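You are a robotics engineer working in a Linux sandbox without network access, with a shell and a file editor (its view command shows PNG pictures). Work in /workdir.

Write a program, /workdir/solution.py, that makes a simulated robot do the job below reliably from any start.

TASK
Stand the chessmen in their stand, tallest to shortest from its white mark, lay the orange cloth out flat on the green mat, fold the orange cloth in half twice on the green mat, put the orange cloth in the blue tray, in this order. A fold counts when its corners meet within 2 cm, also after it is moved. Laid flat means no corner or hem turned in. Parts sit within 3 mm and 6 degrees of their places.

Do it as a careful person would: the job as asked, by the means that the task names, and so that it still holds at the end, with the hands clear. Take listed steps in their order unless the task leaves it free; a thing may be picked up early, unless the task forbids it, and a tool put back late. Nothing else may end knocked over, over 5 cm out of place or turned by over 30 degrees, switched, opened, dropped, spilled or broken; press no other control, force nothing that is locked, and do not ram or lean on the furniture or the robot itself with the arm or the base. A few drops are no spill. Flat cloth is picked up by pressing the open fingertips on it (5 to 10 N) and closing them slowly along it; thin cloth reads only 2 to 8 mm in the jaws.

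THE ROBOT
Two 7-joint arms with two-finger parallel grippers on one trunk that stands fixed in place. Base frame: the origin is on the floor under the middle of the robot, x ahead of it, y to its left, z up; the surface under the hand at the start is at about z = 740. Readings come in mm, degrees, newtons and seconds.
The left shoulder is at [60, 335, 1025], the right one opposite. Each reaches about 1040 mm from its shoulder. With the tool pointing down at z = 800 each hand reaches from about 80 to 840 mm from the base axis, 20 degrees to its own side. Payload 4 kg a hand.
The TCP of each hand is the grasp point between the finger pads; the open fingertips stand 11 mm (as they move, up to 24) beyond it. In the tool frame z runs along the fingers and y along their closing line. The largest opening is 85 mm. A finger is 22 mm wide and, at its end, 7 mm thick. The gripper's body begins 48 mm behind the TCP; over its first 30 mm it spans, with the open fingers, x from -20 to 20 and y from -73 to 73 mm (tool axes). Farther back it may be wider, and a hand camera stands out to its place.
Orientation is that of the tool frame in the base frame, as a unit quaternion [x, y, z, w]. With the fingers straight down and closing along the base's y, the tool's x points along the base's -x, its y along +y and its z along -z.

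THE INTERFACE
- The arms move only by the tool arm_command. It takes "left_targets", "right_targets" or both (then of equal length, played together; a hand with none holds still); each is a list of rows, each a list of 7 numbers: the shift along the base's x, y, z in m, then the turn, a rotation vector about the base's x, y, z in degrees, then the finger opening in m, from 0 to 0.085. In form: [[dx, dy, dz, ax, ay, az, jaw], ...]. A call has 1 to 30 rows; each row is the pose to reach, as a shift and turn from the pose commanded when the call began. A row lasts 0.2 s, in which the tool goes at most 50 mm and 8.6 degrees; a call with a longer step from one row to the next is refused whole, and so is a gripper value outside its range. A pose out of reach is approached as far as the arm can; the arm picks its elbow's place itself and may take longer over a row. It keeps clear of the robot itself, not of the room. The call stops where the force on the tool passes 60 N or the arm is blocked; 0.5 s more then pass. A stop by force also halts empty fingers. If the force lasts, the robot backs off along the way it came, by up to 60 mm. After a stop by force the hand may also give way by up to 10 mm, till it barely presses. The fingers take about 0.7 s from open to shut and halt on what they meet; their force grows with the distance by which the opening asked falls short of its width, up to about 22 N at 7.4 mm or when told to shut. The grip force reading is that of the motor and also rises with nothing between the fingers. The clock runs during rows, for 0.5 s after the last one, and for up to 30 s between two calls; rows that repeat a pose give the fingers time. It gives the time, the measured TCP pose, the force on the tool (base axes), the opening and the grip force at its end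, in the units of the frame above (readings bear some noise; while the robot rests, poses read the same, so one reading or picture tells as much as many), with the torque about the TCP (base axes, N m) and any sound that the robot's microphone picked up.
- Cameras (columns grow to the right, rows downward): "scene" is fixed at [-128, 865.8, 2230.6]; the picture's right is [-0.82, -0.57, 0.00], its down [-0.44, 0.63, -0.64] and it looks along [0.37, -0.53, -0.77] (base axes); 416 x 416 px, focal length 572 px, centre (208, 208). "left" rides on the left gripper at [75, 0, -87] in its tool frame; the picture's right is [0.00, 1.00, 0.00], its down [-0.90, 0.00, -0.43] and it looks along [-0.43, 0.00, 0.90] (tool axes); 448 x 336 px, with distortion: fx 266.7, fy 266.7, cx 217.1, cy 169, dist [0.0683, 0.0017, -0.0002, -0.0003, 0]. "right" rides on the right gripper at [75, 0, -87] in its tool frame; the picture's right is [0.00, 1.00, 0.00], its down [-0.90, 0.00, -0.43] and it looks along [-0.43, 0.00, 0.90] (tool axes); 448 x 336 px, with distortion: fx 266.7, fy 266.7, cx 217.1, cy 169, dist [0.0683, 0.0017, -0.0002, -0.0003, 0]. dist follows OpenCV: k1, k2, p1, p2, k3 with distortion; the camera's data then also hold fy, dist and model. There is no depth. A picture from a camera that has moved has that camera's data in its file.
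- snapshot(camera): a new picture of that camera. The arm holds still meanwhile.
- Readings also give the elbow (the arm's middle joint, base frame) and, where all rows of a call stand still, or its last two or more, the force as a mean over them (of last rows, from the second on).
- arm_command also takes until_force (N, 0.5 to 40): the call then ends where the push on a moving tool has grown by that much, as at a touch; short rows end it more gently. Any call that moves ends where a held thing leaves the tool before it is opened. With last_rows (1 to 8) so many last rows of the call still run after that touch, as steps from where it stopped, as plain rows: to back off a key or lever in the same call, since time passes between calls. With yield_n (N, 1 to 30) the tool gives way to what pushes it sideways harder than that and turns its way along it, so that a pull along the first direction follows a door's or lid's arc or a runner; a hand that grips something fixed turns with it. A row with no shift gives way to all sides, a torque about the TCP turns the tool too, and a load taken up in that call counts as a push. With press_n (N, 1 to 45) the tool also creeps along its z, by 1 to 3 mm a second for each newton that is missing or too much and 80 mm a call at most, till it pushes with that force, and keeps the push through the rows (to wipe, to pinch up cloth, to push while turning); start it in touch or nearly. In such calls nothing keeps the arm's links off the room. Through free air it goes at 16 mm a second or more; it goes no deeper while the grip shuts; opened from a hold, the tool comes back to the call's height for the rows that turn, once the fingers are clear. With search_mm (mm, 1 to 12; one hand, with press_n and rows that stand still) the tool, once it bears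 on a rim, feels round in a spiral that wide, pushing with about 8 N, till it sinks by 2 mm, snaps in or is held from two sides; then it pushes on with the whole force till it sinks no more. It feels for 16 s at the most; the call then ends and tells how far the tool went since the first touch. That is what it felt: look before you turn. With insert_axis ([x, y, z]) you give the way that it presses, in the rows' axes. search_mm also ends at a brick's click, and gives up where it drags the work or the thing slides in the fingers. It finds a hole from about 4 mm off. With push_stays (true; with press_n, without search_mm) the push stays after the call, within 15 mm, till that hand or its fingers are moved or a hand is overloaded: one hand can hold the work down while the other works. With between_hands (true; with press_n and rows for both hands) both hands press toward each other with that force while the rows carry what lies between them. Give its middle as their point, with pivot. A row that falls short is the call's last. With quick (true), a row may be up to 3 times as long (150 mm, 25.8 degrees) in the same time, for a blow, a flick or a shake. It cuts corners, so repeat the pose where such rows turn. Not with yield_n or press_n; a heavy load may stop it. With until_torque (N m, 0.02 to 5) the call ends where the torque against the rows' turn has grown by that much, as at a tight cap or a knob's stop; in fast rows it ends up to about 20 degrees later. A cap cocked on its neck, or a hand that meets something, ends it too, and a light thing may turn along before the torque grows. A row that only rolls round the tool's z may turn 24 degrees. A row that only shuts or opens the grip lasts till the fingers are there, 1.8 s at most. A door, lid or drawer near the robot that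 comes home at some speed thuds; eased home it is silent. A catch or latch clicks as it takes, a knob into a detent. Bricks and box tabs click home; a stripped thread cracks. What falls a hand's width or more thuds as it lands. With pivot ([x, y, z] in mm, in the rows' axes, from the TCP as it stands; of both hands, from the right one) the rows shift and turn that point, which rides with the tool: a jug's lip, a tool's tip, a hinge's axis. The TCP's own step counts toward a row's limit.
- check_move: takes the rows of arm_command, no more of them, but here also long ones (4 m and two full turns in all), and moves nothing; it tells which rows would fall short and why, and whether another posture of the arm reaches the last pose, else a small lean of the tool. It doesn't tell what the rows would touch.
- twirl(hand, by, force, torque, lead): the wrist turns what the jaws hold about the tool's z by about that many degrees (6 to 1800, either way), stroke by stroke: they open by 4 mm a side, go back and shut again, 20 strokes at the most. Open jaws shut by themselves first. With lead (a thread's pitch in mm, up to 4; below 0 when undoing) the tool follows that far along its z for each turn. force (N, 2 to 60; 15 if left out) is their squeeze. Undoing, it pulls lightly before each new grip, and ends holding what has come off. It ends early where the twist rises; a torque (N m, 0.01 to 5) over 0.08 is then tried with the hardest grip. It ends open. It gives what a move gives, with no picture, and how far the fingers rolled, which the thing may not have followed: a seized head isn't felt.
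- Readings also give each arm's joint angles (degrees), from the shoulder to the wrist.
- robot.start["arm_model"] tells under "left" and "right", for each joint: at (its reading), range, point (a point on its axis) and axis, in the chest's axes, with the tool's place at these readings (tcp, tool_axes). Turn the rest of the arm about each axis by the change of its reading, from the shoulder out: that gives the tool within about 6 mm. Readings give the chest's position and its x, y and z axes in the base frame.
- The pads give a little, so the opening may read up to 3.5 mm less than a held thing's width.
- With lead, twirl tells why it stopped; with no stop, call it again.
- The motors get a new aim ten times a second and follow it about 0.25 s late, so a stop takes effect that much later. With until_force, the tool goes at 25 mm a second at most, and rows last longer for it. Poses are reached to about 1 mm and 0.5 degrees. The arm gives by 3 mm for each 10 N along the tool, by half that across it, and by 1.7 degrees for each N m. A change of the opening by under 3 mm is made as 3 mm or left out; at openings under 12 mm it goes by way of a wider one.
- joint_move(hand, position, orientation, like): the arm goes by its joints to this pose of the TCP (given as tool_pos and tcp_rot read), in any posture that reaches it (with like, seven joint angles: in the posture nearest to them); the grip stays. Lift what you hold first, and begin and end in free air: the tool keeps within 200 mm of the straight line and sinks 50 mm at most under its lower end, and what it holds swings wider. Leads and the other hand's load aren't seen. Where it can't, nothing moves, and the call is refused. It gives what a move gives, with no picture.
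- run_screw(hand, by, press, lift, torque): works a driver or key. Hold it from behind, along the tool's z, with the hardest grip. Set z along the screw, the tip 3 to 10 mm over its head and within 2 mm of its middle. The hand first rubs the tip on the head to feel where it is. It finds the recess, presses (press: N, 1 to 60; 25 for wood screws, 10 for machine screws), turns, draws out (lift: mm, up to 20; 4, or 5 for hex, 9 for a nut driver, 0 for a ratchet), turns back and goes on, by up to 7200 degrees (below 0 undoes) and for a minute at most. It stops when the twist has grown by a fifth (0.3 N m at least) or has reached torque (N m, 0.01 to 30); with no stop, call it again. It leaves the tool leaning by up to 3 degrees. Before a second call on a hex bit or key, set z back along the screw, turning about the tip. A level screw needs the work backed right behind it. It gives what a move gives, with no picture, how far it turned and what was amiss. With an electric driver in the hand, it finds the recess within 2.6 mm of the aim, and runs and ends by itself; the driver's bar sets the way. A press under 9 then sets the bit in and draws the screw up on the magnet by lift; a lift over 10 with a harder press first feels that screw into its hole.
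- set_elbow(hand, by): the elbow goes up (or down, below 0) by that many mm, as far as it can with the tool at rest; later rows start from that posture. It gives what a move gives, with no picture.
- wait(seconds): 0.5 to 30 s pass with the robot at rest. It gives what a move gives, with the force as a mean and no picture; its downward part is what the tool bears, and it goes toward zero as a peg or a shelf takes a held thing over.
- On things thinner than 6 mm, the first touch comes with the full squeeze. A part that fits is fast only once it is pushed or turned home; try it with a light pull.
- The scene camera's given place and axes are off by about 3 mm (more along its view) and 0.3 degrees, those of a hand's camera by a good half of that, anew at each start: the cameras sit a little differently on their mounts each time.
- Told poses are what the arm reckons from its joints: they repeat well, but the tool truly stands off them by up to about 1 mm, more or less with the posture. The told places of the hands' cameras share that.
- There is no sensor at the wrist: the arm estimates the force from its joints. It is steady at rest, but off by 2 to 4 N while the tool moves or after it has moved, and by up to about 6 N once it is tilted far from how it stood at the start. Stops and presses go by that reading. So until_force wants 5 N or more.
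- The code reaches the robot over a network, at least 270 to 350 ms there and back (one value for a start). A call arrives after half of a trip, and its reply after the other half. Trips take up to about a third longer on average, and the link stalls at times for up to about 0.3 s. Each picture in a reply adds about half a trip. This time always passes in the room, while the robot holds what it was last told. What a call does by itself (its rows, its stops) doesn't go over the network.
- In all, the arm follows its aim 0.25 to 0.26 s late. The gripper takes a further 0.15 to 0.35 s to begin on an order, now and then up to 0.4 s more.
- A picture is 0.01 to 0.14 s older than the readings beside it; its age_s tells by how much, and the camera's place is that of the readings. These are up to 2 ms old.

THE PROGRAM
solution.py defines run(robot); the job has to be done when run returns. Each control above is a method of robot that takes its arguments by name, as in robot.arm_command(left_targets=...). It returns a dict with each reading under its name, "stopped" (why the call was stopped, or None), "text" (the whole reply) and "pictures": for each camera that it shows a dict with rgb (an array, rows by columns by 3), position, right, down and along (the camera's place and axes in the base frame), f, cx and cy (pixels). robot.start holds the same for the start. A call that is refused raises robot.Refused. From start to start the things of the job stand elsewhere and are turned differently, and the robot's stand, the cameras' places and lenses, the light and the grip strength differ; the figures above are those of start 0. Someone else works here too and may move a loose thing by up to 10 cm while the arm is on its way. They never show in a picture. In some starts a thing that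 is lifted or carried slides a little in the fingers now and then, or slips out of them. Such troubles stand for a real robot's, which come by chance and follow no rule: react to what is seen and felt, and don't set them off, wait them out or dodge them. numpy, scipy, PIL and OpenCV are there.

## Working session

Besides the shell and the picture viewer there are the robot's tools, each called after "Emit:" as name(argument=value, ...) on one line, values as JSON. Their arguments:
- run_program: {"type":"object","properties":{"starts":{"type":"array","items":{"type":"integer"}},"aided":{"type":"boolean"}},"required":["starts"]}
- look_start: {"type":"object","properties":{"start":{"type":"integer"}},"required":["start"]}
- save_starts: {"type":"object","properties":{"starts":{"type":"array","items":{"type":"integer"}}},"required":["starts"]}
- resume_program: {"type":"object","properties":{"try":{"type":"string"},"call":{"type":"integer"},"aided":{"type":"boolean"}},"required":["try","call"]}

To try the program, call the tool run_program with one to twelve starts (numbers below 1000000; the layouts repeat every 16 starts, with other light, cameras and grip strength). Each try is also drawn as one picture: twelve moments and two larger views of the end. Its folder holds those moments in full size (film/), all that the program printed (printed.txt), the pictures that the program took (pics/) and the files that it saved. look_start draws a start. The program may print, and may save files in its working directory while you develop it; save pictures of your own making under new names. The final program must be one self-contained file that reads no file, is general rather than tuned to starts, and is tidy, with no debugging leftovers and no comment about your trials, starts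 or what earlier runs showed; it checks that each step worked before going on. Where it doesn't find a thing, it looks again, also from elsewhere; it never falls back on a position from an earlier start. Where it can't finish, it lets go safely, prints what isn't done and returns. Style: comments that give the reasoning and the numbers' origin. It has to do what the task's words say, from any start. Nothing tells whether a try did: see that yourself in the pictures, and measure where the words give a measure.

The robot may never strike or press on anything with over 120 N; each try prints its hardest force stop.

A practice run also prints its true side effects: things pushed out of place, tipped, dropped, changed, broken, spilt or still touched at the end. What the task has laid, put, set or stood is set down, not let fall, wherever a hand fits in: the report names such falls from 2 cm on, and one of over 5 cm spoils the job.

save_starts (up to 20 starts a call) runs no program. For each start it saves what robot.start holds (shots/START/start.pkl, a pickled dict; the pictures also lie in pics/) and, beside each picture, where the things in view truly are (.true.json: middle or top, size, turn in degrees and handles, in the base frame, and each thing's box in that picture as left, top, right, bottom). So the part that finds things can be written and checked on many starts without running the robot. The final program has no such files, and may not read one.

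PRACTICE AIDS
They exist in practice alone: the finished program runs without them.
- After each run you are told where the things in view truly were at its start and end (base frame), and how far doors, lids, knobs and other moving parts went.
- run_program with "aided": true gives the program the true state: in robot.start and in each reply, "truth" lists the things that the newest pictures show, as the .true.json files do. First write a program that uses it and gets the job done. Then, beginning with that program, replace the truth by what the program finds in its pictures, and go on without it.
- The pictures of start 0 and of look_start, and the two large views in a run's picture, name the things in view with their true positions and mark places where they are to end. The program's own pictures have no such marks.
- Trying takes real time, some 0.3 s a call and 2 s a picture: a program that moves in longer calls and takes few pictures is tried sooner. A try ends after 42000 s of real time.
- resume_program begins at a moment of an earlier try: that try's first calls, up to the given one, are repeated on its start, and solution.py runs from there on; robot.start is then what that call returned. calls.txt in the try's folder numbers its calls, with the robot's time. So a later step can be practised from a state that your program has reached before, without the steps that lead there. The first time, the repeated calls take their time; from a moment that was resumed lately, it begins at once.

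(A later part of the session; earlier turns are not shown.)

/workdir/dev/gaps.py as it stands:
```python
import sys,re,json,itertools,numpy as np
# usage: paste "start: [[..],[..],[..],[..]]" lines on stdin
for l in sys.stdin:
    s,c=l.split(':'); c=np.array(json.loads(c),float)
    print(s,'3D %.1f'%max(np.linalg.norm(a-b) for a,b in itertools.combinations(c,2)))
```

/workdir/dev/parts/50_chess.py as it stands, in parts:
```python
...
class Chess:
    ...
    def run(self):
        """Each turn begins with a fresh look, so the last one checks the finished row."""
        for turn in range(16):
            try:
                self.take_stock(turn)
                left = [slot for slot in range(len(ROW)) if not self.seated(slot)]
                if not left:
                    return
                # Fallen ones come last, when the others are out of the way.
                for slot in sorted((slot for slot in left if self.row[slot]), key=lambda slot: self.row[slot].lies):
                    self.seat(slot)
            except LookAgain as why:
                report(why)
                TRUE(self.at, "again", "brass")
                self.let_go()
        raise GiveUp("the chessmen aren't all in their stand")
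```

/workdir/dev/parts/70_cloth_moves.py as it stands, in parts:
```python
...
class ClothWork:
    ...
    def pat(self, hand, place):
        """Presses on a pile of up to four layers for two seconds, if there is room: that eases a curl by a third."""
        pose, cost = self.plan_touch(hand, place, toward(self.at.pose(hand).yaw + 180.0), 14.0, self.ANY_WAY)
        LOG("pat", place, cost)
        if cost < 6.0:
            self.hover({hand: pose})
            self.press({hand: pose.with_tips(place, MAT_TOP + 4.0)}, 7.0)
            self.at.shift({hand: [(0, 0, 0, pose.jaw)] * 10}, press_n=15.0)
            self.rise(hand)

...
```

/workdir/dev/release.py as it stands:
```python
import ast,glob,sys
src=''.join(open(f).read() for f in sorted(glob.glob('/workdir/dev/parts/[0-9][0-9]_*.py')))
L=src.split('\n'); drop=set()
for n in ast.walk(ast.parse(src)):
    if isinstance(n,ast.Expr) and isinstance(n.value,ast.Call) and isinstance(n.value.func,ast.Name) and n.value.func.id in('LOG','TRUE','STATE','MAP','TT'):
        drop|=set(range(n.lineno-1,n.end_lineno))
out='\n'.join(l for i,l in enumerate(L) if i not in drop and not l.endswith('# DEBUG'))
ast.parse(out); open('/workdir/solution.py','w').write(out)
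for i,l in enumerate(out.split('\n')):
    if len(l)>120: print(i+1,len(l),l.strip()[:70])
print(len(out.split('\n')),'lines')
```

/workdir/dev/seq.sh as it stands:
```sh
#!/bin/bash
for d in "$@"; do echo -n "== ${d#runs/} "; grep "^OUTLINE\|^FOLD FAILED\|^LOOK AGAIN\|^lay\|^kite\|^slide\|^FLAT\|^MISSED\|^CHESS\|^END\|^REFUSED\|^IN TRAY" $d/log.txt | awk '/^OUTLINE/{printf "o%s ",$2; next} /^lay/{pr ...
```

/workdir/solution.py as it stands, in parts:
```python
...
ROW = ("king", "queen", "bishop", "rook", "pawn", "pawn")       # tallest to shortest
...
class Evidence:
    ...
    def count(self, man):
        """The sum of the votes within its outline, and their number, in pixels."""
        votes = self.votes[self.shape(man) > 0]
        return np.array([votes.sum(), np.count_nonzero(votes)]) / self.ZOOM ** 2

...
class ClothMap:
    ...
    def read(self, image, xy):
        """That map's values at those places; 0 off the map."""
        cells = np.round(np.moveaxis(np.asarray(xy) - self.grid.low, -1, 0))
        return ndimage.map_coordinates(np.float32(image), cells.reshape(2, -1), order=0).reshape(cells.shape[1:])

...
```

Emit:
run_program(starts=[193,194,195,196,197,198,199,216,217,218,219,222])

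```text
start 193: the program ran to its end; ended at 1059 s after 495 calls; force stops 0; side effects: none; picture: runs/151_start193/film.png
truly, at the start (base frame, mm): walnut display stand middle [588.0, 250.0, 750.0], turned -93.0 degrees; brass king middle [432.0, 146.0, 780.0], turned -103.0 degrees; brass queen middle [446.0, 99.0, 775.0], turned 20.0 degrees; brass bishop middle [511.0, 252.0, 770.0], turned 147.0 degrees; brass rook middle [691.0, 120.0, 765.0], turned 0.0 degrees; brass pawn middle [395.0, 243.0, 761.0], turned -156.0 degrees; brass pawn middle [639.0, 93.0, 761.0], turned 7.0 degrees; orange cloth middle [746.0, -413.0, 760.0], its own corners [[632.0, -375.0, 763.0], [663.0, -449.0, 753.0], [861.0, -411.0, 741.0], [727.0, -330.0, 754.0]], 29% lying open; green mat top [562.0, -130.0, 744.0], turned 90.0 degrees; blue tray top [492.0, -479.0, 744.0], turned 97.0 degrees; blue tray middle [492.0, -479.0, 752.0], turned -83.0 degrees; chessmen leaflet middle [836.0, 170.0, 873.0], turned -90.0 degrees
truly, at the end (base frame, mm): walnut display stand middle [585.0, 251.0, 750.0], turned -95.0 degrees; brass king middle [594.0, 356.0, 792.0], turned -99.0 degrees; brass queen middle [590.0, 314.0, 787.0], turned 22.0 degrees; brass bishop middle [587.0, 272.0, 782.0], turned 149.0 degrees; brass rook middle [583.0, 231.0, 777.0], turned 165.0 degrees; brass pawn middle [576.0, 147.0, 773.0], turned 48.0 degrees; brass pawn middle [580.0, 189.0, 773.0], turned 13.0 degrees; orange cloth middle [488.0, -474.0, 748.0], its own corners [[409.0, -411.0, 749.0], [413.0, -412.0, 756.0], [410.0, -419.0, 745.0], [411.0, -412.0, 747.0]], 27% lying open; blue tray top [492.0, -479.0, 744.0], turned 97.0 degrees; blue tray middle [492.0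, -479.0, 752.0], turned -83.0 degrees; red tape gun middle [458.0, 647.0, 769.0], turned 5.0 degrees
truly, parts that move: brown carton right top flap turns from 90 (shut) to 0 (open) degrees: -0 at the start, -0 to -0 on the way, -0 at the end
Looking again: stopped in row 3 (left hand): the held thing left the tool; the commanded pose is now the measured one.
Looking again: stopped in row 3 (left hand): the held thing left the tool; the commanded pose is now the measured one.
All done.

start 194: the program ran to its end; ended at 759 s after 360 calls; force stops 0; side effects: none; picture: runs/151_start194/film.png
truly, at the start (base frame, mm): walnut display stand middle [564.0, 392.0, 750.0], turned -107.0 degrees; brass king middle [429.0, 331.0, 780.0], turned -112.0 degrees; brass queen middle [379.0, 227.0, 775.0], turned -27.0 degrees; brass bishop middle [470.0, 264.0, 770.0], turned 26.0 degrees; brass rook middle [381.0, 334.0, 765.0], turned -32.0 degrees; brass pawn middle [333.0, 231.0, 761.0], turned 56.0 degrees; brass pawn middle [425.0, 479.0, 761.0], turned -101.0 degrees; orange cloth middle [726.0, -320.0, 758.0], its own corners [[649.0, -272.0, 743.0], [640.0, -360.0, 753.0], [825.0, -323.0, 743.0], [736.0, -219.0, 743.0]], 32% lying open; green mat top [512.0, 20.0, 744.0], turned 90.0 degrees; blue tray top [431.0, -339.0, 744.0], turned 94.0 degrees; blue tray middle [431.0, -339.0, 752.0], turned -86.0 degrees; chessmen leaflet middle [786.0, 320.0, 873.0], turned -90.0 degrees
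truly, at the end (base frame, mm): walnut display stand middle [564.0, 392.0, 750.0], turned -107.0 degrees; brass king middle [596.0, 492.0, 792.0], turned -120.0 degrees; brass queen middle [583.0, 452.0, 787.0], turned -30.0 degrees; brass bishop middle [571.0, 412.0, 782.0], turned 14.0 degrees; brass rook middle [558.0, 372.0, 777.0], turned -42.0 degrees; brass pawn middle [533.0, 292.0, 773.0], turned 47.0 degrees; brass pawn middle [546.0, 331.0, 773.0], turned -108.0 degrees; orange cloth middle [430.0, -340.0, 748.0], its own corners [[353.0, -274.0, 747.0], [361.0, -270.0, 749.0], [359.0, -273.0, 750.0], [354.0, -279.0, 745.0]], 27% lying open; blue tray top [431.0, -339.0, 744.0], turned 94.0 degrees; blue tray middle [431.0, -339.0, 752.0], turned -86.0 degrees
truly, parts that move: brown carton right top flap turns from 90 (shut) to 0 (open) degrees: -0 at the start, -0 to -0 on the way, -0 at the end
All done.

start 195: the program ran to its end; ended at 790 s after 374 calls; force stops 0; side effects: none; picture: runs/151_start195/film.png
truly, at the start (base frame, mm): walnut display stand middle [556.0, 436.0, 750.0], turned 88.0 degrees; brass king middle [423.0, 389.0, 780.0], turned -68.0 degrees; brass queen middle [491.0, 298.0, 775.0], turned -144.0 degrees; brass bishop middle [433.0, 323.0, 770.0], turned 145.0 degrees; brass rook middle [494.0, 459.0, 765.0], turned 119.0 degrees; brass pawn middle [385.0, 316.0, 761.0], turned -42.0 degrees; brass pawn middle [375.0, 395.0, 761.0], turned 166.0 degrees; orange cloth middle [663.0, -273.0, 756.0], its own corners [[614.0, -178.0, 756.0], [564.0, -277.0, 741.0], [772.0, -310.0, 741.0], [747.0, -177.0, 741.0]], 38% lying open; green mat top [462.0, 70.0, 744.0], turned 90.0 degrees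; blue tray top [413.0, -266.0, 744.0], turned 76.0 degrees; chessmen leaflet middle [736.0, 370.0, 873.0], turned -90.0 degrees; blue tray middle [413.0, -266.0, 752.0], turned -104.0 degrees
truly, at the end (base frame, mm): walnut display stand middle [556.0, 436.0, 750.0], turned 88.0 degrees; brass king middle [553.0, 332.0, 792.0], turned -62.0 degrees; brass queen middle [554.0, 373.0, 787.0], turned -140.0 degrees; brass bishop middle [556.0, 415.0, 782.0], turned 150.0 degrees; brass rook middle [557.0, 457.0, 777.0], turned 127.0 degrees; brass pawn middle [561.0, 541.0, 773.0], turned -32.0 degrees; brass pawn middle [559.0, 499.0, 773.0], turned 173.0 degrees; orange cloth middle [413.0, -263.0, 748.0], its own corners [[361.0, -177.0, 747.0], [361.0, -183.0, 745.0], [365.0, -177.0, 750.0], [365.0, -175.0, 749.0]], 27% lying open; blue tray top [413.0, -266.0, 744.0], turned 76.0 degrees; blue tray middle [413.0, -266.0, 752.0], turned -104.0 degrees; chessmen leaflet middle [736.0, 370.0, 873.0], turned -90.0 degrees
All done.

start 196: the program ran to its end; ended at 1711 s after 755 calls; force stops 0; side effects: none; picture: runs/151_start196/film.png
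truly, at the start (base frame, mm): walnut display stand middle [528.0, 311.0, 750.0], turned -90.0 degrees; brass king middle [463.0, 319.0, 780.0], turned -123.0 degrees; brass queen middle [442.0, 188.0, 775.0], turned 179.0 degrees; brass bishop middle [415.0, 465.0, 770.0], turned 173.0 degrees; brass rook middle [634.0, 236.0, 765.0], turned 156.0 degrees; brass pawn middle [340.0, 376.0, 761.0], turned -86.0 degrees; brass pawn middle [399.0, 210.0, 761.0], turned 177.0 degrees; orange cloth middle [715.0, -356.0, 758.0], its own corners [[630.0, -298.0, 755.0], [624.0, -395.0, 753.0], [807.0, -354.0, 741.0], [764.0, -252.0, 741.0]], 32% lying open; green mat top [512.0, -30.0, 744.0], turned 90.0 degrees; blue tray top [466.0, -359.0, 744.0], turned 103.0 degrees; blue tray middle [466.0, -359.0, 752.0], turned -77.0 degrees; chessmen leaflet middle [786.0, 270.0, 873.0], turned -90.0 degrees
truly, at the end (base frame, mm): walnut display stand middle [528.0, 311.0, 750.0], turned -90.0 degrees; brass queen middle [528.0, 373.0, 787.0], turned -170.0 degrees; brass bishop middle [528.0, 331.0, 782.0], turned -178.0 degrees; brass rook middle [529.0, 290.0, 777.0], turned 165.0 degrees; brass pawn middle [529.0, 206.0, 773.0], turned -75.0 degrees; brass pawn middle [529.0, 248.0, 773.0], turned -173.0 degrees; orange cloth middle [463.0, -355.0, 748.0], its own corners [[380.0, -301.0, 746.0], [383.0, -303.0, 749.0], [380.0, -309.0, 745.0], [382.0, -302.0, 745.0]], 27% lying open; green mat top [512.0, -30.0, 744.0], turned 90.0 degrees; blue tray top [466.0, -359.0, 744.0], turned 103.0 degrees; blue tray middle [466.0, -359.0, 752.0], turned -77.0 degrees; red tape gun middle [408.0, 747.0, 769.0], turned 5.0 degrees
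Looking again: there is no room beside the right hand.
Looking again: there is no room beside the right hand.
All done.

start 197: the program ran to its end; ended at 1310 s after 640 calls; force stops 0; side effects: none; picture: runs/151_start197/film.png
truly, at the start (base frame, mm): walnut display stand middle [575.0, 412.0, 750.0], turned 126.0 degrees; brass king middle [404.0, 340.0, 780.0], turned -64.0 degrees; brass queen middle [375.0, 219.0, 775.0], turned -119.0 degrees; brass bishop middle [447.0, 363.0, 770.0], turned 130.0 degrees; brass rook middle [355.0, 346.0, 765.0], turned -19.0 degrees; brass pawn middle [415.0, 408.0, 761.0], turned -140.0 degrees; brass pawn middle [352.0, 430.0, 761.0], turned 103.0 degrees; orange cloth middle [680.0, -332.0, 759.0], its own corners [[620.0, -261.0, 742.0], [585.0, -353.0, 752.0], [784.0, -364.0, 741.0], [721.0, -239.0, 741.0]], 33% lying open; green mat top [512.0, 20.0, 744.0], turned 90.0 degrees; blue tray top [443.0, -307.0, 744.0], turned 103.0 degrees; blue tray middle [443.0, -307.0, 752.0], turned -77.0 degrees; chessmen leaflet middle [786.0, 320.0, 873.0], turned -90.0 degrees
truly, at the end (base frame, mm): walnut display stand middle [575.0, 412.0, 750.0], turned 126.0 degrees; brass king middle [636.0, 327.0, 792.0], turned 27.0 degrees; brass queen middle [611.0, 361.0, 787.0], turned -76.0 degrees; brass bishop middle [587.0, 395.0, 782.0], turned 173.0 degrees; brass rook middle [563.0, 430.0, 777.0], turned -106.0 degrees; brass pawn middle [538.0, 464.0, 773.0], turned -91.0 degrees; brass pawn middle [513.0, 498.0, 773.0], turned 150.0 degrees; orange cloth middle [438.0, -303.0, 748.0], its own corners [[357.0, -259.0, 745.0], [359.0, -253.0, 756.0], [353.0, -250.0, 748.0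], [354.0, -252.0, 746.0]], 27% lying open; green mat top [512.0, 20.0, 744.0], turned 90.0 degrees; blue tray top [443.0, -307.0, 744.0], turned 103.0 degrees; blue tray middle [443.0, -307.0, 752.0], turned -77.0 degrees
Looking again: stopped in row 4 (left hand): the held thing left the tool; the commanded pose is now the measured one.
Looking again: stopped in row 5 (left hand): the held thing left the tool; the commanded pose is now the measured one.
Looking again: stopped in row 4 (left hand): the held thing left the tool; the commanded pose is now the measured one.
Looking again: no chessman is in the fingers.
Looking again: stopped in row 4 (left hand): the held thing left the tool; the commanded pose is now the measured one.
Looking again: stopped in row 3 (left hand): the held thing left the tool; the commanded pose is now the measured one.
All done.

start 198: the program ran to its end; ended at 1132 s after 532 calls; force stops 0; side effects: none; picture: runs/151_start198/film.png
truly, at the start (base frame, mm): walnut display stand middle [638.0, 326.0, 750.0], turned -91.0 degrees; brass king middle [523.0, 223.0, 780.0], turned -88.0 degrees; brass queen middle [444.0, 397.0, 775.0], turned 146.0 degrees; brass bishop middle [723.0, 190.0, 770.0], turned -25.0 degrees; brass rook middle [546.0, 325.0, 765.0], turned 95.0 degrees; brass pawn middle [461.0, 261.0, 761.0], turned 45.0 degrees; brass pawn middle [699.0, 392.0, 761.0], turned -19.0 degrees; orange cloth middle [808.0, -362.0, 758.0], its own corners [[738.0, -312.0, 744.0], [715.0, -395.0, 756.0], [905.0, -367.0, 742.0], [885.0, -251.0, 741.0]], 34% lying open; green mat top [612.0, -30.0, 744.0], turned 90.0 degrees; blue tray top [559.0, -392.0, 744.0], turned 71.0 degrees; blue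 tray middle [559.0, -392.0, 752.0], turned -109.0 degrees; chessmen leaflet middle [886.0, 270.0, 873.0], turned -90.0 degrees
truly, at the end (base frame, mm): walnut display stand middle [637.0, 327.0, 750.0], turned -92.0 degrees; brass king middle [640.0, 432.0, 792.0], turned -80.0 degrees; brass queen middle [638.0, 390.0, 787.0], turned 152.0 degrees; brass bishop middle [637.0, 348.0, 782.0], turned -117.0 degrees; brass rook middle [636.0, 306.0, 777.0], turned 103.0 degrees; brass pawn middle [635.0, 263.0, 773.0], turned 56.0 degrees; brass pawn middle [633.0, 222.0, 773.0], turned 49.0 degrees; orange cloth middle [562.0, -386.0, 748.0], its own corners [[519.0, -299.0, 746.0], [518.0, -301.0, 745.0], [523.0, -296.0, 751.0], [526.0, -297.0, 747.0]], 27% lying open; green mat top [612.0, -30.0, 744.0], turned 90.0 degrees; blue tray top [559.0, -392.0, 744.0], turned 71.0 degrees; blue tray middle [559.0, -392.0, 752.0], turned -109.0 degrees
Looking again: stopped in row 3 (left hand): the held thing left the tool; the commanded pose is now the measured one.
All done.

start 199: the program ran to its end; ended at 800 s after 374 calls; force stops 0; side effects: none; picture: runs/151_start199/film.png
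truly, at the start (base frame, mm): walnut display stand middle [632.0, 274.0, 750.0], turned 83.0 degrees; brass king middle [460.0, 176.0, 780.0], turned -68.0 degrees; brass queen middle [510.0, 408.0, 775.0], turned -110.0 degrees; brass bishop middle [389.0, 122.0, 770.0], turned -43.0 degrees; brass rook middle [338.0, 299.0, 765.0], turned 0.0 degrees; brass pawn middle [520.0, 131.0, 761.0], turned -164.0 degrees; brass pawn middle [480.0, 282.0, 761.0], turned 21.0 degrees; orange cloth middle [754.0, -445.0, 756.0], its own corners [[665.0, -385.0, 741.0], [659.0, -484.0, 741.0], [867.0, -455.0, 741.0], [746.0, -358.0, 742.0]], 35% lying open; green mat top [512.0, -80.0, 744.0], turned 90.0 degrees; blue tray top [448.0, -380.0, 744.0], turned 88.0 degrees; blue tray middle [448.0, -380.0, 752.0], turned -92.0 degrees; chessmen leaflet middle [786.0, 220.0, 873.0], turned -90.0 degrees
truly, at the end (base frame, mm): walnut display stand middle [632.0, 274.0, 750.0], turned 83.0 degrees; brass king middle [618.0, 171.0, 792.0], turned -62.0 degrees; brass queen middle [623.0, 212.0, 787.0], turned -107.0 degrees; brass bishop middle [629.0, 254.0, 782.0], turned -38.0 degrees; brass rook middle [635.0, 296.0, 777.0], turned 4.0 degrees; brass pawn middle [640.0, 337.0, 773.0], turned -160.0 degrees; brass pawn middle [646.0, 379.0, 773.0], turned 23.0 degrees; orange cloth middle [446.0, -375.0, 748.0], its own corners [[380.0, -308.0, 745.0], [380.0, -301.0, 746.0], [379.0, -299.0, 748.0], [382.0, -302.0, 750.0]], 27% lying open; green mat top [512.0, -80.0, 744.0], turned 90.0 degrees; blue tray top [448.0, -380.0, 744.0], turned 88.0 degrees; blue tray middle [448.0, -380.0, 752.0], turned -92.0 degrees
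All done.

start 216: the program ran to its end; ended at 780 s after 370 calls; force stops 0; side effects: none; picture: runs/151_start216/film.png
truly, at the start (base frame, mm): walnut display stand middle [565.0, 350.0, 750.0], turned -91.0 degrees; brass king middle [379.0, 286.0, 780.0], turned -96.0 degrees; brass queen middle [363.0, 244.0, 775.0], turned -61.0 degrees; brass bishop middle [420.0, 310.0, 770.0], turned 111.0 degrees; brass rook middle [359.0, 373.0, 765.0], turned 63.0 degrees; brass pawn middle [475.0, 353.0, 761.0], turned 70.0 degrees; brass pawn middle [467.0, 489.0, 761.0], turned 53.0 degrees; orange cloth middle [697.0, -310.0, 758.0], its own corners [[626.0, -256.0, 741.0], [607.0, -343.0, 754.0], [799.0, -300.0, 741.0], [677.0, -232.0, 744.0]], 28% lying open; green mat top [512.0, 20.0, 744.0], turned 90.0 degrees; blue tray top [438.0, -329.0, 744.0], turned 98.0 degrees; blue tray middle [438.0, -329.0, 752.0], turned -82.0 degrees; chessmen leaflet middle [786.0, 320.0, 873.0], turned -90.0 degrees
truly, at the end (base frame, mm): walnut display stand middle [565.0, 351.0, 750.0], turned -91.0 degrees; brass king middle [567.0, 456.0, 792.0], turned -84.0 degrees; brass queen middle [567.0, 413.0, 787.0], turned -50.0 degrees; brass bishop middle [566.0, 372.0, 782.0], turned 119.0 degrees; brass rook middle [565.0, 330.0, 777.0], turned 70.0 degrees; brass pawn middle [564.0, 288.0, 773.0], turned 77.0 degrees; brass pawn middle [563.0, 245.0, 773.0], turned 62.0 degrees; orange cloth middle [434.0, -327.0, 748.0], its own corners [[358.0, -273.0, 745.0], [357.0, -267.0, 753.0], [354.0, -265.0, 749.0], [358.0, -267.0, 746.0]], 27% lying open; green mat top [512.0, 20.0, 744.0], turned 90.0 degrees; blue tray top [438.0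, -329.0, 744.0], turned 98.0 degrees; blue tray middle [438.0, -329.0, 752.0], turned -82.0 degrees
All done.

start 217: the program ran to its end; ended at 1071 s after 505 calls; force stops 0; side effects: none; picture: runs/151_start217/film.png
truly, at the start (base frame, mm): walnut display stand middle [566.0, 415.0, 750.0], turned -94.0 degrees; brass king middle [338.0, 311.0, 780.0], turned -101.0 degrees; brass queen middle [385.0, 500.0, 775.0], turned 99.0 degrees; brass bishop middle [388.0, 269.0, 770.0], turned -131.0 degrees; brass rook middle [436.0, 280.0, 765.0], turned 137.0 degrees; brass pawn middle [430.0, 342.0, 761.0], turned -76.0 degrees; brass pawn middle [488.0, 267.0, 761.0], turned -26.0 degrees; orange cloth middle [705.0, -274.0, 758.0], its own corners [[673.0, -188.0, 741.0], [610.0, -253.0, 754.0], [790.0, -328.0, 741.0], [776.0, -210.0, 745.0]], 29% lying open; green mat top [512.0, 70.0, 744.0], turned 90.0 degrees; blue tray top [437.0, -260.0, 744.0], turned 95.0 degrees; blue tray middle [437.0, -260.0, 752.0], turned -85.0 degrees; chessmen leaflet middle [786.0, 370.0, 873.0], turned -90.0 degrees
truly, at the end (base frame, mm): walnut display stand middle [566.0, 415.0, 750.0], turned -94.0 degrees; brass king middle [573.0, 520.0, 792.0], turned -109.0 degrees; brass queen middle [570.0, 478.0, 787.0], turned 108.0 degrees; brass bishop middle [567.0, 436.0, 782.0], turned -113.0 degrees; brass rook middle [565.0, 394.0, 777.0], turned -40.0 degrees; brass pawn middle [559.0, 311.0, 773.0], turned -68.0 degrees; brass pawn middle [562.0, 353.0, 773.0], turned -20.0 degrees; orange cloth middle [438.0, -257.0, 748.0], its own corners [[362.0, -193.0, 747.0], [370.0, -187.0, 750.0], [368.0, -189.0, 751.0], [364.0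, -195.0, 745.0]], 27% lying open; blue tray top [437.0, -260.0, 744.0], turned 95.0 degrees; blue tray middle [437.0, -260.0, 752.0], turned -85.0 degrees
Looking again: stopped in row 5 (left hand): the held thing left the tool; the commanded pose is now the measured one.
Looking again: stopped in row 5 (left hand): the held thing left the tool; the commanded pose is now the measured one.
All done.

start 218: the program ran to its end; ended at 1793 s after 840 calls; force stops 0; side effects: none; picture: runs/151_start218/film.png
truly, at the start (base frame, mm): walnut display stand middle [637.0, 288.0, 750.0], turned -81.0 degrees; brass king middle [475.0, 138.0, 780.0], turned -68.0 degrees; brass queen middle [476.0, 380.0, 775.0], turned 122.0 degrees; brass bishop middle [550.0, 230.0, 770.0], turned -24.0 degrees; brass rook middle [550.0, 143.0, 765.0], turned 138.0 degrees; brass pawn middle [481.0, 196.0, 761.0], turned 138.0 degrees; brass pawn middle [460.0, 331.0, 761.0], turned -11.0 degrees; orange cloth middle [835.0, -335.0, 758.0], its own corners [[755.0, -290.0, 749.0], [752.0, -386.0, 751.0], [936.0, -330.0, 741.0], [875.0, -206.0, 741.0]], 35% lying open; green mat top [612.0, -80.0, 744.0], turned 90.0 degrees; blue tray top [556.0, -390.0, 744.0], turned 85.0 degrees; blue tray middle [556.0, -390.0, 752.0], turned -95.0 degrees; chessmen leaflet middle [886.0, 220.0, 873.0], turned -90.0 degrees
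truly, at the end (base frame, mm): walnut display stand middle [634.0, 288.0, 750.0], turned -83.0 degrees; brass king middle [621.0, 392.0, 792.0], turned -53.0 degrees; brass queen middle [626.0, 350.0, 787.0], turned 141.0 degrees; brass bishop middle [631.0, 309.0, 782.0], turned -127.0 degrees; brass rook middle [637.0, 267.0, 777.0], turned -49.0 degrees; brass pawn middle [648.0, 184.0, 773.0], turned 155.0 degrees; brass pawn middle [643.0, 225.0, 773.0], turned 178.0 degrees; orange cloth middle [557.0, -388.0, 748.0], its own corners [[499.0, -313.0, 752.0], [496.0, -315.0, 745.0], [493.0, -311.0, 747.0], [498.0, -306.0, 749.0]], 27% lying open; green mat top [612.0, -80.0, 744.0], turned 90.0 degrees; blue tray top [556.0, -390.0, 744.0], turned 85.0 degrees; blue tray middle [556.0, -390.0, 752.0], turned -95.0 degrees
Looking again: stopped in row 3 (left hand): the held thing left the tool; the commanded pose is now the measured one.
Looking again: stopped in row 7 (left hand): the held thing left the tool; the commanded pose is now the measured one.
Looking again: the bishop isn't where it was.
Looking again: the bishop isn't where it was.
Looking again: stopped in row 3 (left hand): the held thing left the tool; the commanded pose is now the measured one.
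Looking again: the bishop isn't where it was.
Looking again: the pawn isn't where it lay.
Looking again: stopped in row 6 (left hand): the held thing left the tool; the commanded pose is now the measured one.
Looking again: the cloth isn't in the fingers.
All done.

start 219: the program ran to its end; ended at 767 s after 366 calls; force stops 0; side effects: none; picture: runs/151_start219/film.png
truly, at the start (base frame, mm): walnut display stand middle [602.0, 321.0, 750.0], turned -92.0 degrees; brass king middle [528.0, 257.0, 780.0], turned -113.0 degrees; brass queen middle [675.0, 309.0, 775.0], turned 61.0 degrees; brass bishop middle [497.0, 357.0, 770.0], turned 107.0 degrees; brass rook middle [509.0, 404.0, 765.0], turned -150.0 degrees; brass pawn middle [488.0, 209.0, 761.0], turned 68.0 degrees; brass pawn middle [432.0, 379.0, 761.0], turned 122.0 degrees; orange cloth middle [775.0, -300.0, 757.0], its own corners [[711.0, -237.0, 744.0], [679.0, -324.0, 754.0], [867.0, -311.0, 741.0], [822.0, -199.0, 742.0]], 32% lying open; green mat top [562.0, -30.0, 744.0], turned 90.0 degrees; blue tray top [511.0, -360.0, 744.0], turned 94.0 degrees; blue tray middle [511.0, -360.0, 752.0], turned -86.0 degrees; chessmen leaflet middle [836.0, 270.0, 873.0], turned -90.0 degrees
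truly, at the end (base frame, mm): walnut display stand middle [603.0, 321.0, 750.0], turned -92.0 degrees; brass king middle [607.0, 426.0, 792.0], turned -104.0 degrees; brass queen middle [605.0, 384.0, 787.0], turned 68.0 degrees; brass bishop middle [604.0, 342.0, 782.0], turned 115.0 degrees; brass rook middle [602.0, 299.0, 777.0], turned -144.0 degrees; brass pawn middle [601.0, 258.0, 773.0], turned 77.0 degrees; brass pawn middle [599.0, 216.0, 773.0], turned 133.0 degrees; orange cloth middle [514.0, -354.0, 748.0], its own corners [[446.0, -286.0, 749.0], [445.0, -284.0, 747.0], [440.0, -286.0, 747.0], [443.0, -290.0, 745.0]], 27% lying open; blue tray top [511.0, -360.0, 744.0], turned 94.0 degrees; blue tray middle [511.0, -360.0, 752.0], turned -86.0 degrees
All done.

start 222: the program ran to its end; ended at 952 s after 439 calls; force stops 0; side effects: none; picture: runs/151_start222/film.png
truly, at the start (base frame, mm): walnut display stand middle [583.0, 457.0, 750.0], turned 78.0 degrees; brass king middle [429.0, 284.0, 780.0], turned -89.0 degrees; brass queen middle [639.0, 286.0, 775.0], turned 62.0 degrees; brass bishop middle [485.0, 311.0, 770.0], turned -155.0 degrees; brass rook middle [464.0, 428.0, 765.0], turned -13.0 degrees; brass pawn middle [605.0, 216.0, 761.0], turned -40.0 degrees; brass pawn middle [437.0, 513.0, 761.0], turned 89.0 degrees; orange cloth middle [818.0, -307.0, 757.0], its own corners [[725.0, -247.0, 741.0], [720.0, -333.0, 758.0], [920.0, -340.0, 741.0], [826.0, -214.0, 744.0]], 32% lying open; green mat top [562.0, 20.0, 744.0], turned 90.0 degrees; blue tray top [508.0, -329.0, 744.0], turned 73.0 degrees; blue tray middle [508.0, -329.0, 752.0], turned -107.0 degrees
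truly, at the end (base frame, mm): walnut display stand middle [584.0, 457.0, 750.0], turned 78.0 degrees; brass king middle [563.0, 354.0, 792.0], turned -89.0 degrees; brass queen middle [571.0, 395.0, 787.0], turned 58.0 degrees; brass bishop middle [579.0, 437.0, 782.0], turned -156.0 degrees; brass rook middle [588.0, 478.0, 777.0], turned -16.0 degrees; brass pawn middle [597.0, 519.0, 773.0], turned -39.0 degrees; brass pawn middle [605.0, 560.0, 773.0], turned 5.0 degrees; orange cloth middle [503.0, -321.0, 748.0], its own corners [[451.0, -238.0, 750.0], [453.0, -237.0, 749.0], [450.0, -239.0, 747.0], [449.0, -242.0, 745.0]], 27% lying open; green mat top [562.0, 20.0, 744.0], turned 90.0 degrees; blue tray top [508.0, -329.0, 744.0], turned 73.0 degrees; blue tray middle [508.0, -329.0, 752.0], turned -107.0 degrees
Looking again: stopped in row 3 (left hand): the held thing left the tool; the commanded pose is now the measured one.
All done.
```

```bash
cd /workdir && python3 dev/gaps.py <<'E' | paste -s
193: [[409,-411,749],[413,-412,756],[410,-419,745],[411,-412,747]]
194: [[353,-274,747],[361,-270,749],[359,-273,750],[354,-279,745]]
195: [[361,-177,747],[361,-183,745],[365,-177,750],[365,-175,749]]
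196: [[380,-301,746],[383,-303,749],[380,-309,745],[382,-302,745]]
197: [[357,-259,745],[359,-253,756],[353,-250,748],[354,-252,746]]
198: [[519,-299,746],[518,-301,745],[523,-296,751],[526,-297,747]]
199: [[380,-308,745],[380,-301,746],[379,-299,748],[382,-302,750]]
216: [[358,-273,745],[357,-267,753],[354,-265,749],[358,-267,746]]
217: [[362,-193,747],[370,-187,750],[368,-189,751],[364,-195,745]]
218: [[499,-313,752],[496,-315,745],[493,-311,747],[498,-306,749]]
219: [[446,-286,749],[445,-284,747],[440,-286,747],[443,-290,745]]
222: [[451,-238,750],[453,-237,749],[450,-239,747],[449,-242,745]]
E
for d in runs/151_*; do echo -n "${d:14} "; grep "^JUDGE" $d/log.txt | sed 's/[][]/ /g' | awk '{printf "%s(z%s g%s) ",($2=="again"?"again":""),$(NF-2),$(NF-1)}'; echo -n " short:"; grep -c " > .*out of reach" $d/log.txt; done; bash dev/seq.sh runs/151_start196 runs/151_start218 | sed 's/\[LOOK AGAIN stopped[^]]*\]/slip/g' | cut -c1-700
```

```text
193 3D 13.4	194 3D 12.1	195 3D 9.8	196 3D 8.1	197 3D 12.7	198 3D 9.3	199 3D 9.5	216 3D 10.0	217 3D 11.2	218 3D 10.0	219 3D 6.6	222 3D 7.5
193 (z743.7 g3.42) (z743.9 g4.55) (z749.1 g7.25) (z746.2 g6.13)  short:0
194 (z748.8 g3.44) (z749.9 g4.43) (z751.9 g11.00) (z752.6 g8.98)  short:0
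195 (z745.2 g3.58) (z748.9 g7.12) (z748.8 g7.54) (z748. g5.30)  short:0
196 (z749.8 g4.55) (z756.8 g13.64) (z754.1 g9.25) (z756.4 g11.45)  short:0
197 (z747.7 g3.51) (z741.7 g6.66) (z749.2 g8.32) (z751.7 g7.31)  short:0
198 (z750.1 g4.96) (z748.6 g4.97) (z753.9 g11.42) (z752. g8.37)  short:0
199 (z745.3 g3.29) (z745.3 g4.88) (z747.9 g6.60) (z748.8 g5.65)  short:0
216 (z747. g2.52) (z748.8 g4.66) (z751.1 g10.69) (z749.9 g5.92)  short:0
217 (z741.9 g5.29) (z747.1 g2.29) (z748.3 g8.87) (z747.5 g7.30)  short:0
218 (z745.7 g6.64) (z746.2 g3.98) (z751.8 g11.57) (z752.3 g8.76)  short:0
219 (z748.6 g3.96) (z750.4 g5.53) (z754.2 g11.00) (z751.6 g8.59)  short:0
222 (z745.1 g3.92) (z748.1 g3.76) (z752.7 g10.36) (z750.5 g6.12)  short:0
== 151_start196 [CHESS 234.00] o0.31 K o0.25 K [LOOK AGAIN there is no room beside the right hand] o0.22 K K o0.51 K o0.29 K [LOOK AGAIN there is no room beside the right hand] o0.27 lay259 o0.31 lay224 o0.46 K o0.50 lay227 o0.95 sssso0.99 lay202 o0.82 lay200 o0.97 sssso0.99 lay201 o0.92 sssso0.98 lay200 o0.95 sssso0.99 FLAT1429 [IN TRAY [-74.4 -75.7] [76.3 78.1] -0.54] [END 1710.80] 
== 151_start218 slip slip [LOOK AGAIN the bishop isn't where it was] [LOOK AGAIN the bishop isn't where it was] slip [LOOK AGAIN the bishop isn't where it was] [LOOK AGAIN the pawn isn't where it lay] slip [CHESS 1037.60] o0.34 K [LOOK AGAIN the cloth isn't in the fingers] o0.30 K o0.49 lay238 o0.64 lay195 o0.79 lay202 o0.99 sssso1.00 FLAT1500 [IN TRAY [-72.5 -79.1] [79.1 77.9] -0.81] [END 1792.80] 
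```

```bash
cd /workdir && python3 - <<'E'
def sub(f,a,b):
    p='dev/parts/'+f; s=open(p).read(); assert s.count(a)==1,(f,a,s.count(a)); open(p,'w').write(s.replace(a,b))
sub('50_chess.py','''        for turn in range(16):
''','''        for turn in range(4 * len(ROW)):    # every slip costs a turn
''')
sub('70_cloth_moves.py','''if there is room: that eases a curl by a third."""''','''if there is room: that eases a curl."""''')
E
cp -r dev/parts dev/parts_bak_151; python3 dev/release.py && python3 dev/undef.py u; grep -n -i "LOG(\|DEBUG\|truth\|TRUE(\|open(\|pickle\|trial\|earlier\|imwrite" solution.py; grep -n "print(" solution.py; python3 -m pyflakes solution.py 2>&1 | head; python3 -c "import solution; print(solution.run)"; rm -rf __pycache__; md5sum solution.py; tail -48 solution.py
```

```text
2180 lines
300:    tint = np.log(colours[:, [0, 2]] / colours[:, [1]])
529:            level = np.log(np.maximum(rgb @ weights, 0.0) + 10.0)
1218:        red, green_part = np.log(rgb[..., 0] + 10.0), np.log(rgb[..., 1] + 10.0)
769:    print(f"Looking again: {why}.")
2174:        print("Gave up:", why)
2179:    print("Not done: " + "; ".join(missing) if missing else "All done.")
python3.13: No module named pyflakes
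<function run at 0x7fed6020d9e0>
cb4d38c24c63895728590bda5cb50f09  solution.py


# ---- The job

STEPS = ("stand the chessmen in their stand", "lay the cloth out flat", "fold the cloth twice",
         "put the cloth in the tray")


def do_cloth(work, done):
    """A fold that isn't neat can't be mended, so the cloth is then laid out anew."""
    folding = Folding(work)
    for attempt in work.turns():
        try:
            flat = Spreading(work).run(attempt > 0)
            done.add(STEPS[1])
            packet = folding.twice(folding.once(flat))
            done.add(STEPS[2])
            folding.pack(packet)
            done.add(STEPS[3])
            return
        except LookAgain as why:
            report(why)
            done.difference_update(STEPS[1:])
            work.put_down()
    raise GiveUp("the folds don't come out neat")


def run(robot):
    at, done, work = Station(robot), set(), None
    try:
        at.get_bearings()
        chess = Chess(at)
        chess.run()
        done.add(STEPS[0])
        work = ClothWork(at, chess.obstacles())
        do_cloth(work, done)
        # The row has to hold at the end too.
        at.go_home("right")
        done.remove(STEPS[0])
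        chess.run()
        done.add(STEPS[0])
    except Exception as why:
        print("Gave up:", why)
        if work:
            work.put_down()
    at.go_home(*HANDS)
    missing = [step for step in STEPS if step not in done]
    print("Not done: " + "; ".join(missing) if missing else "All done.")
```

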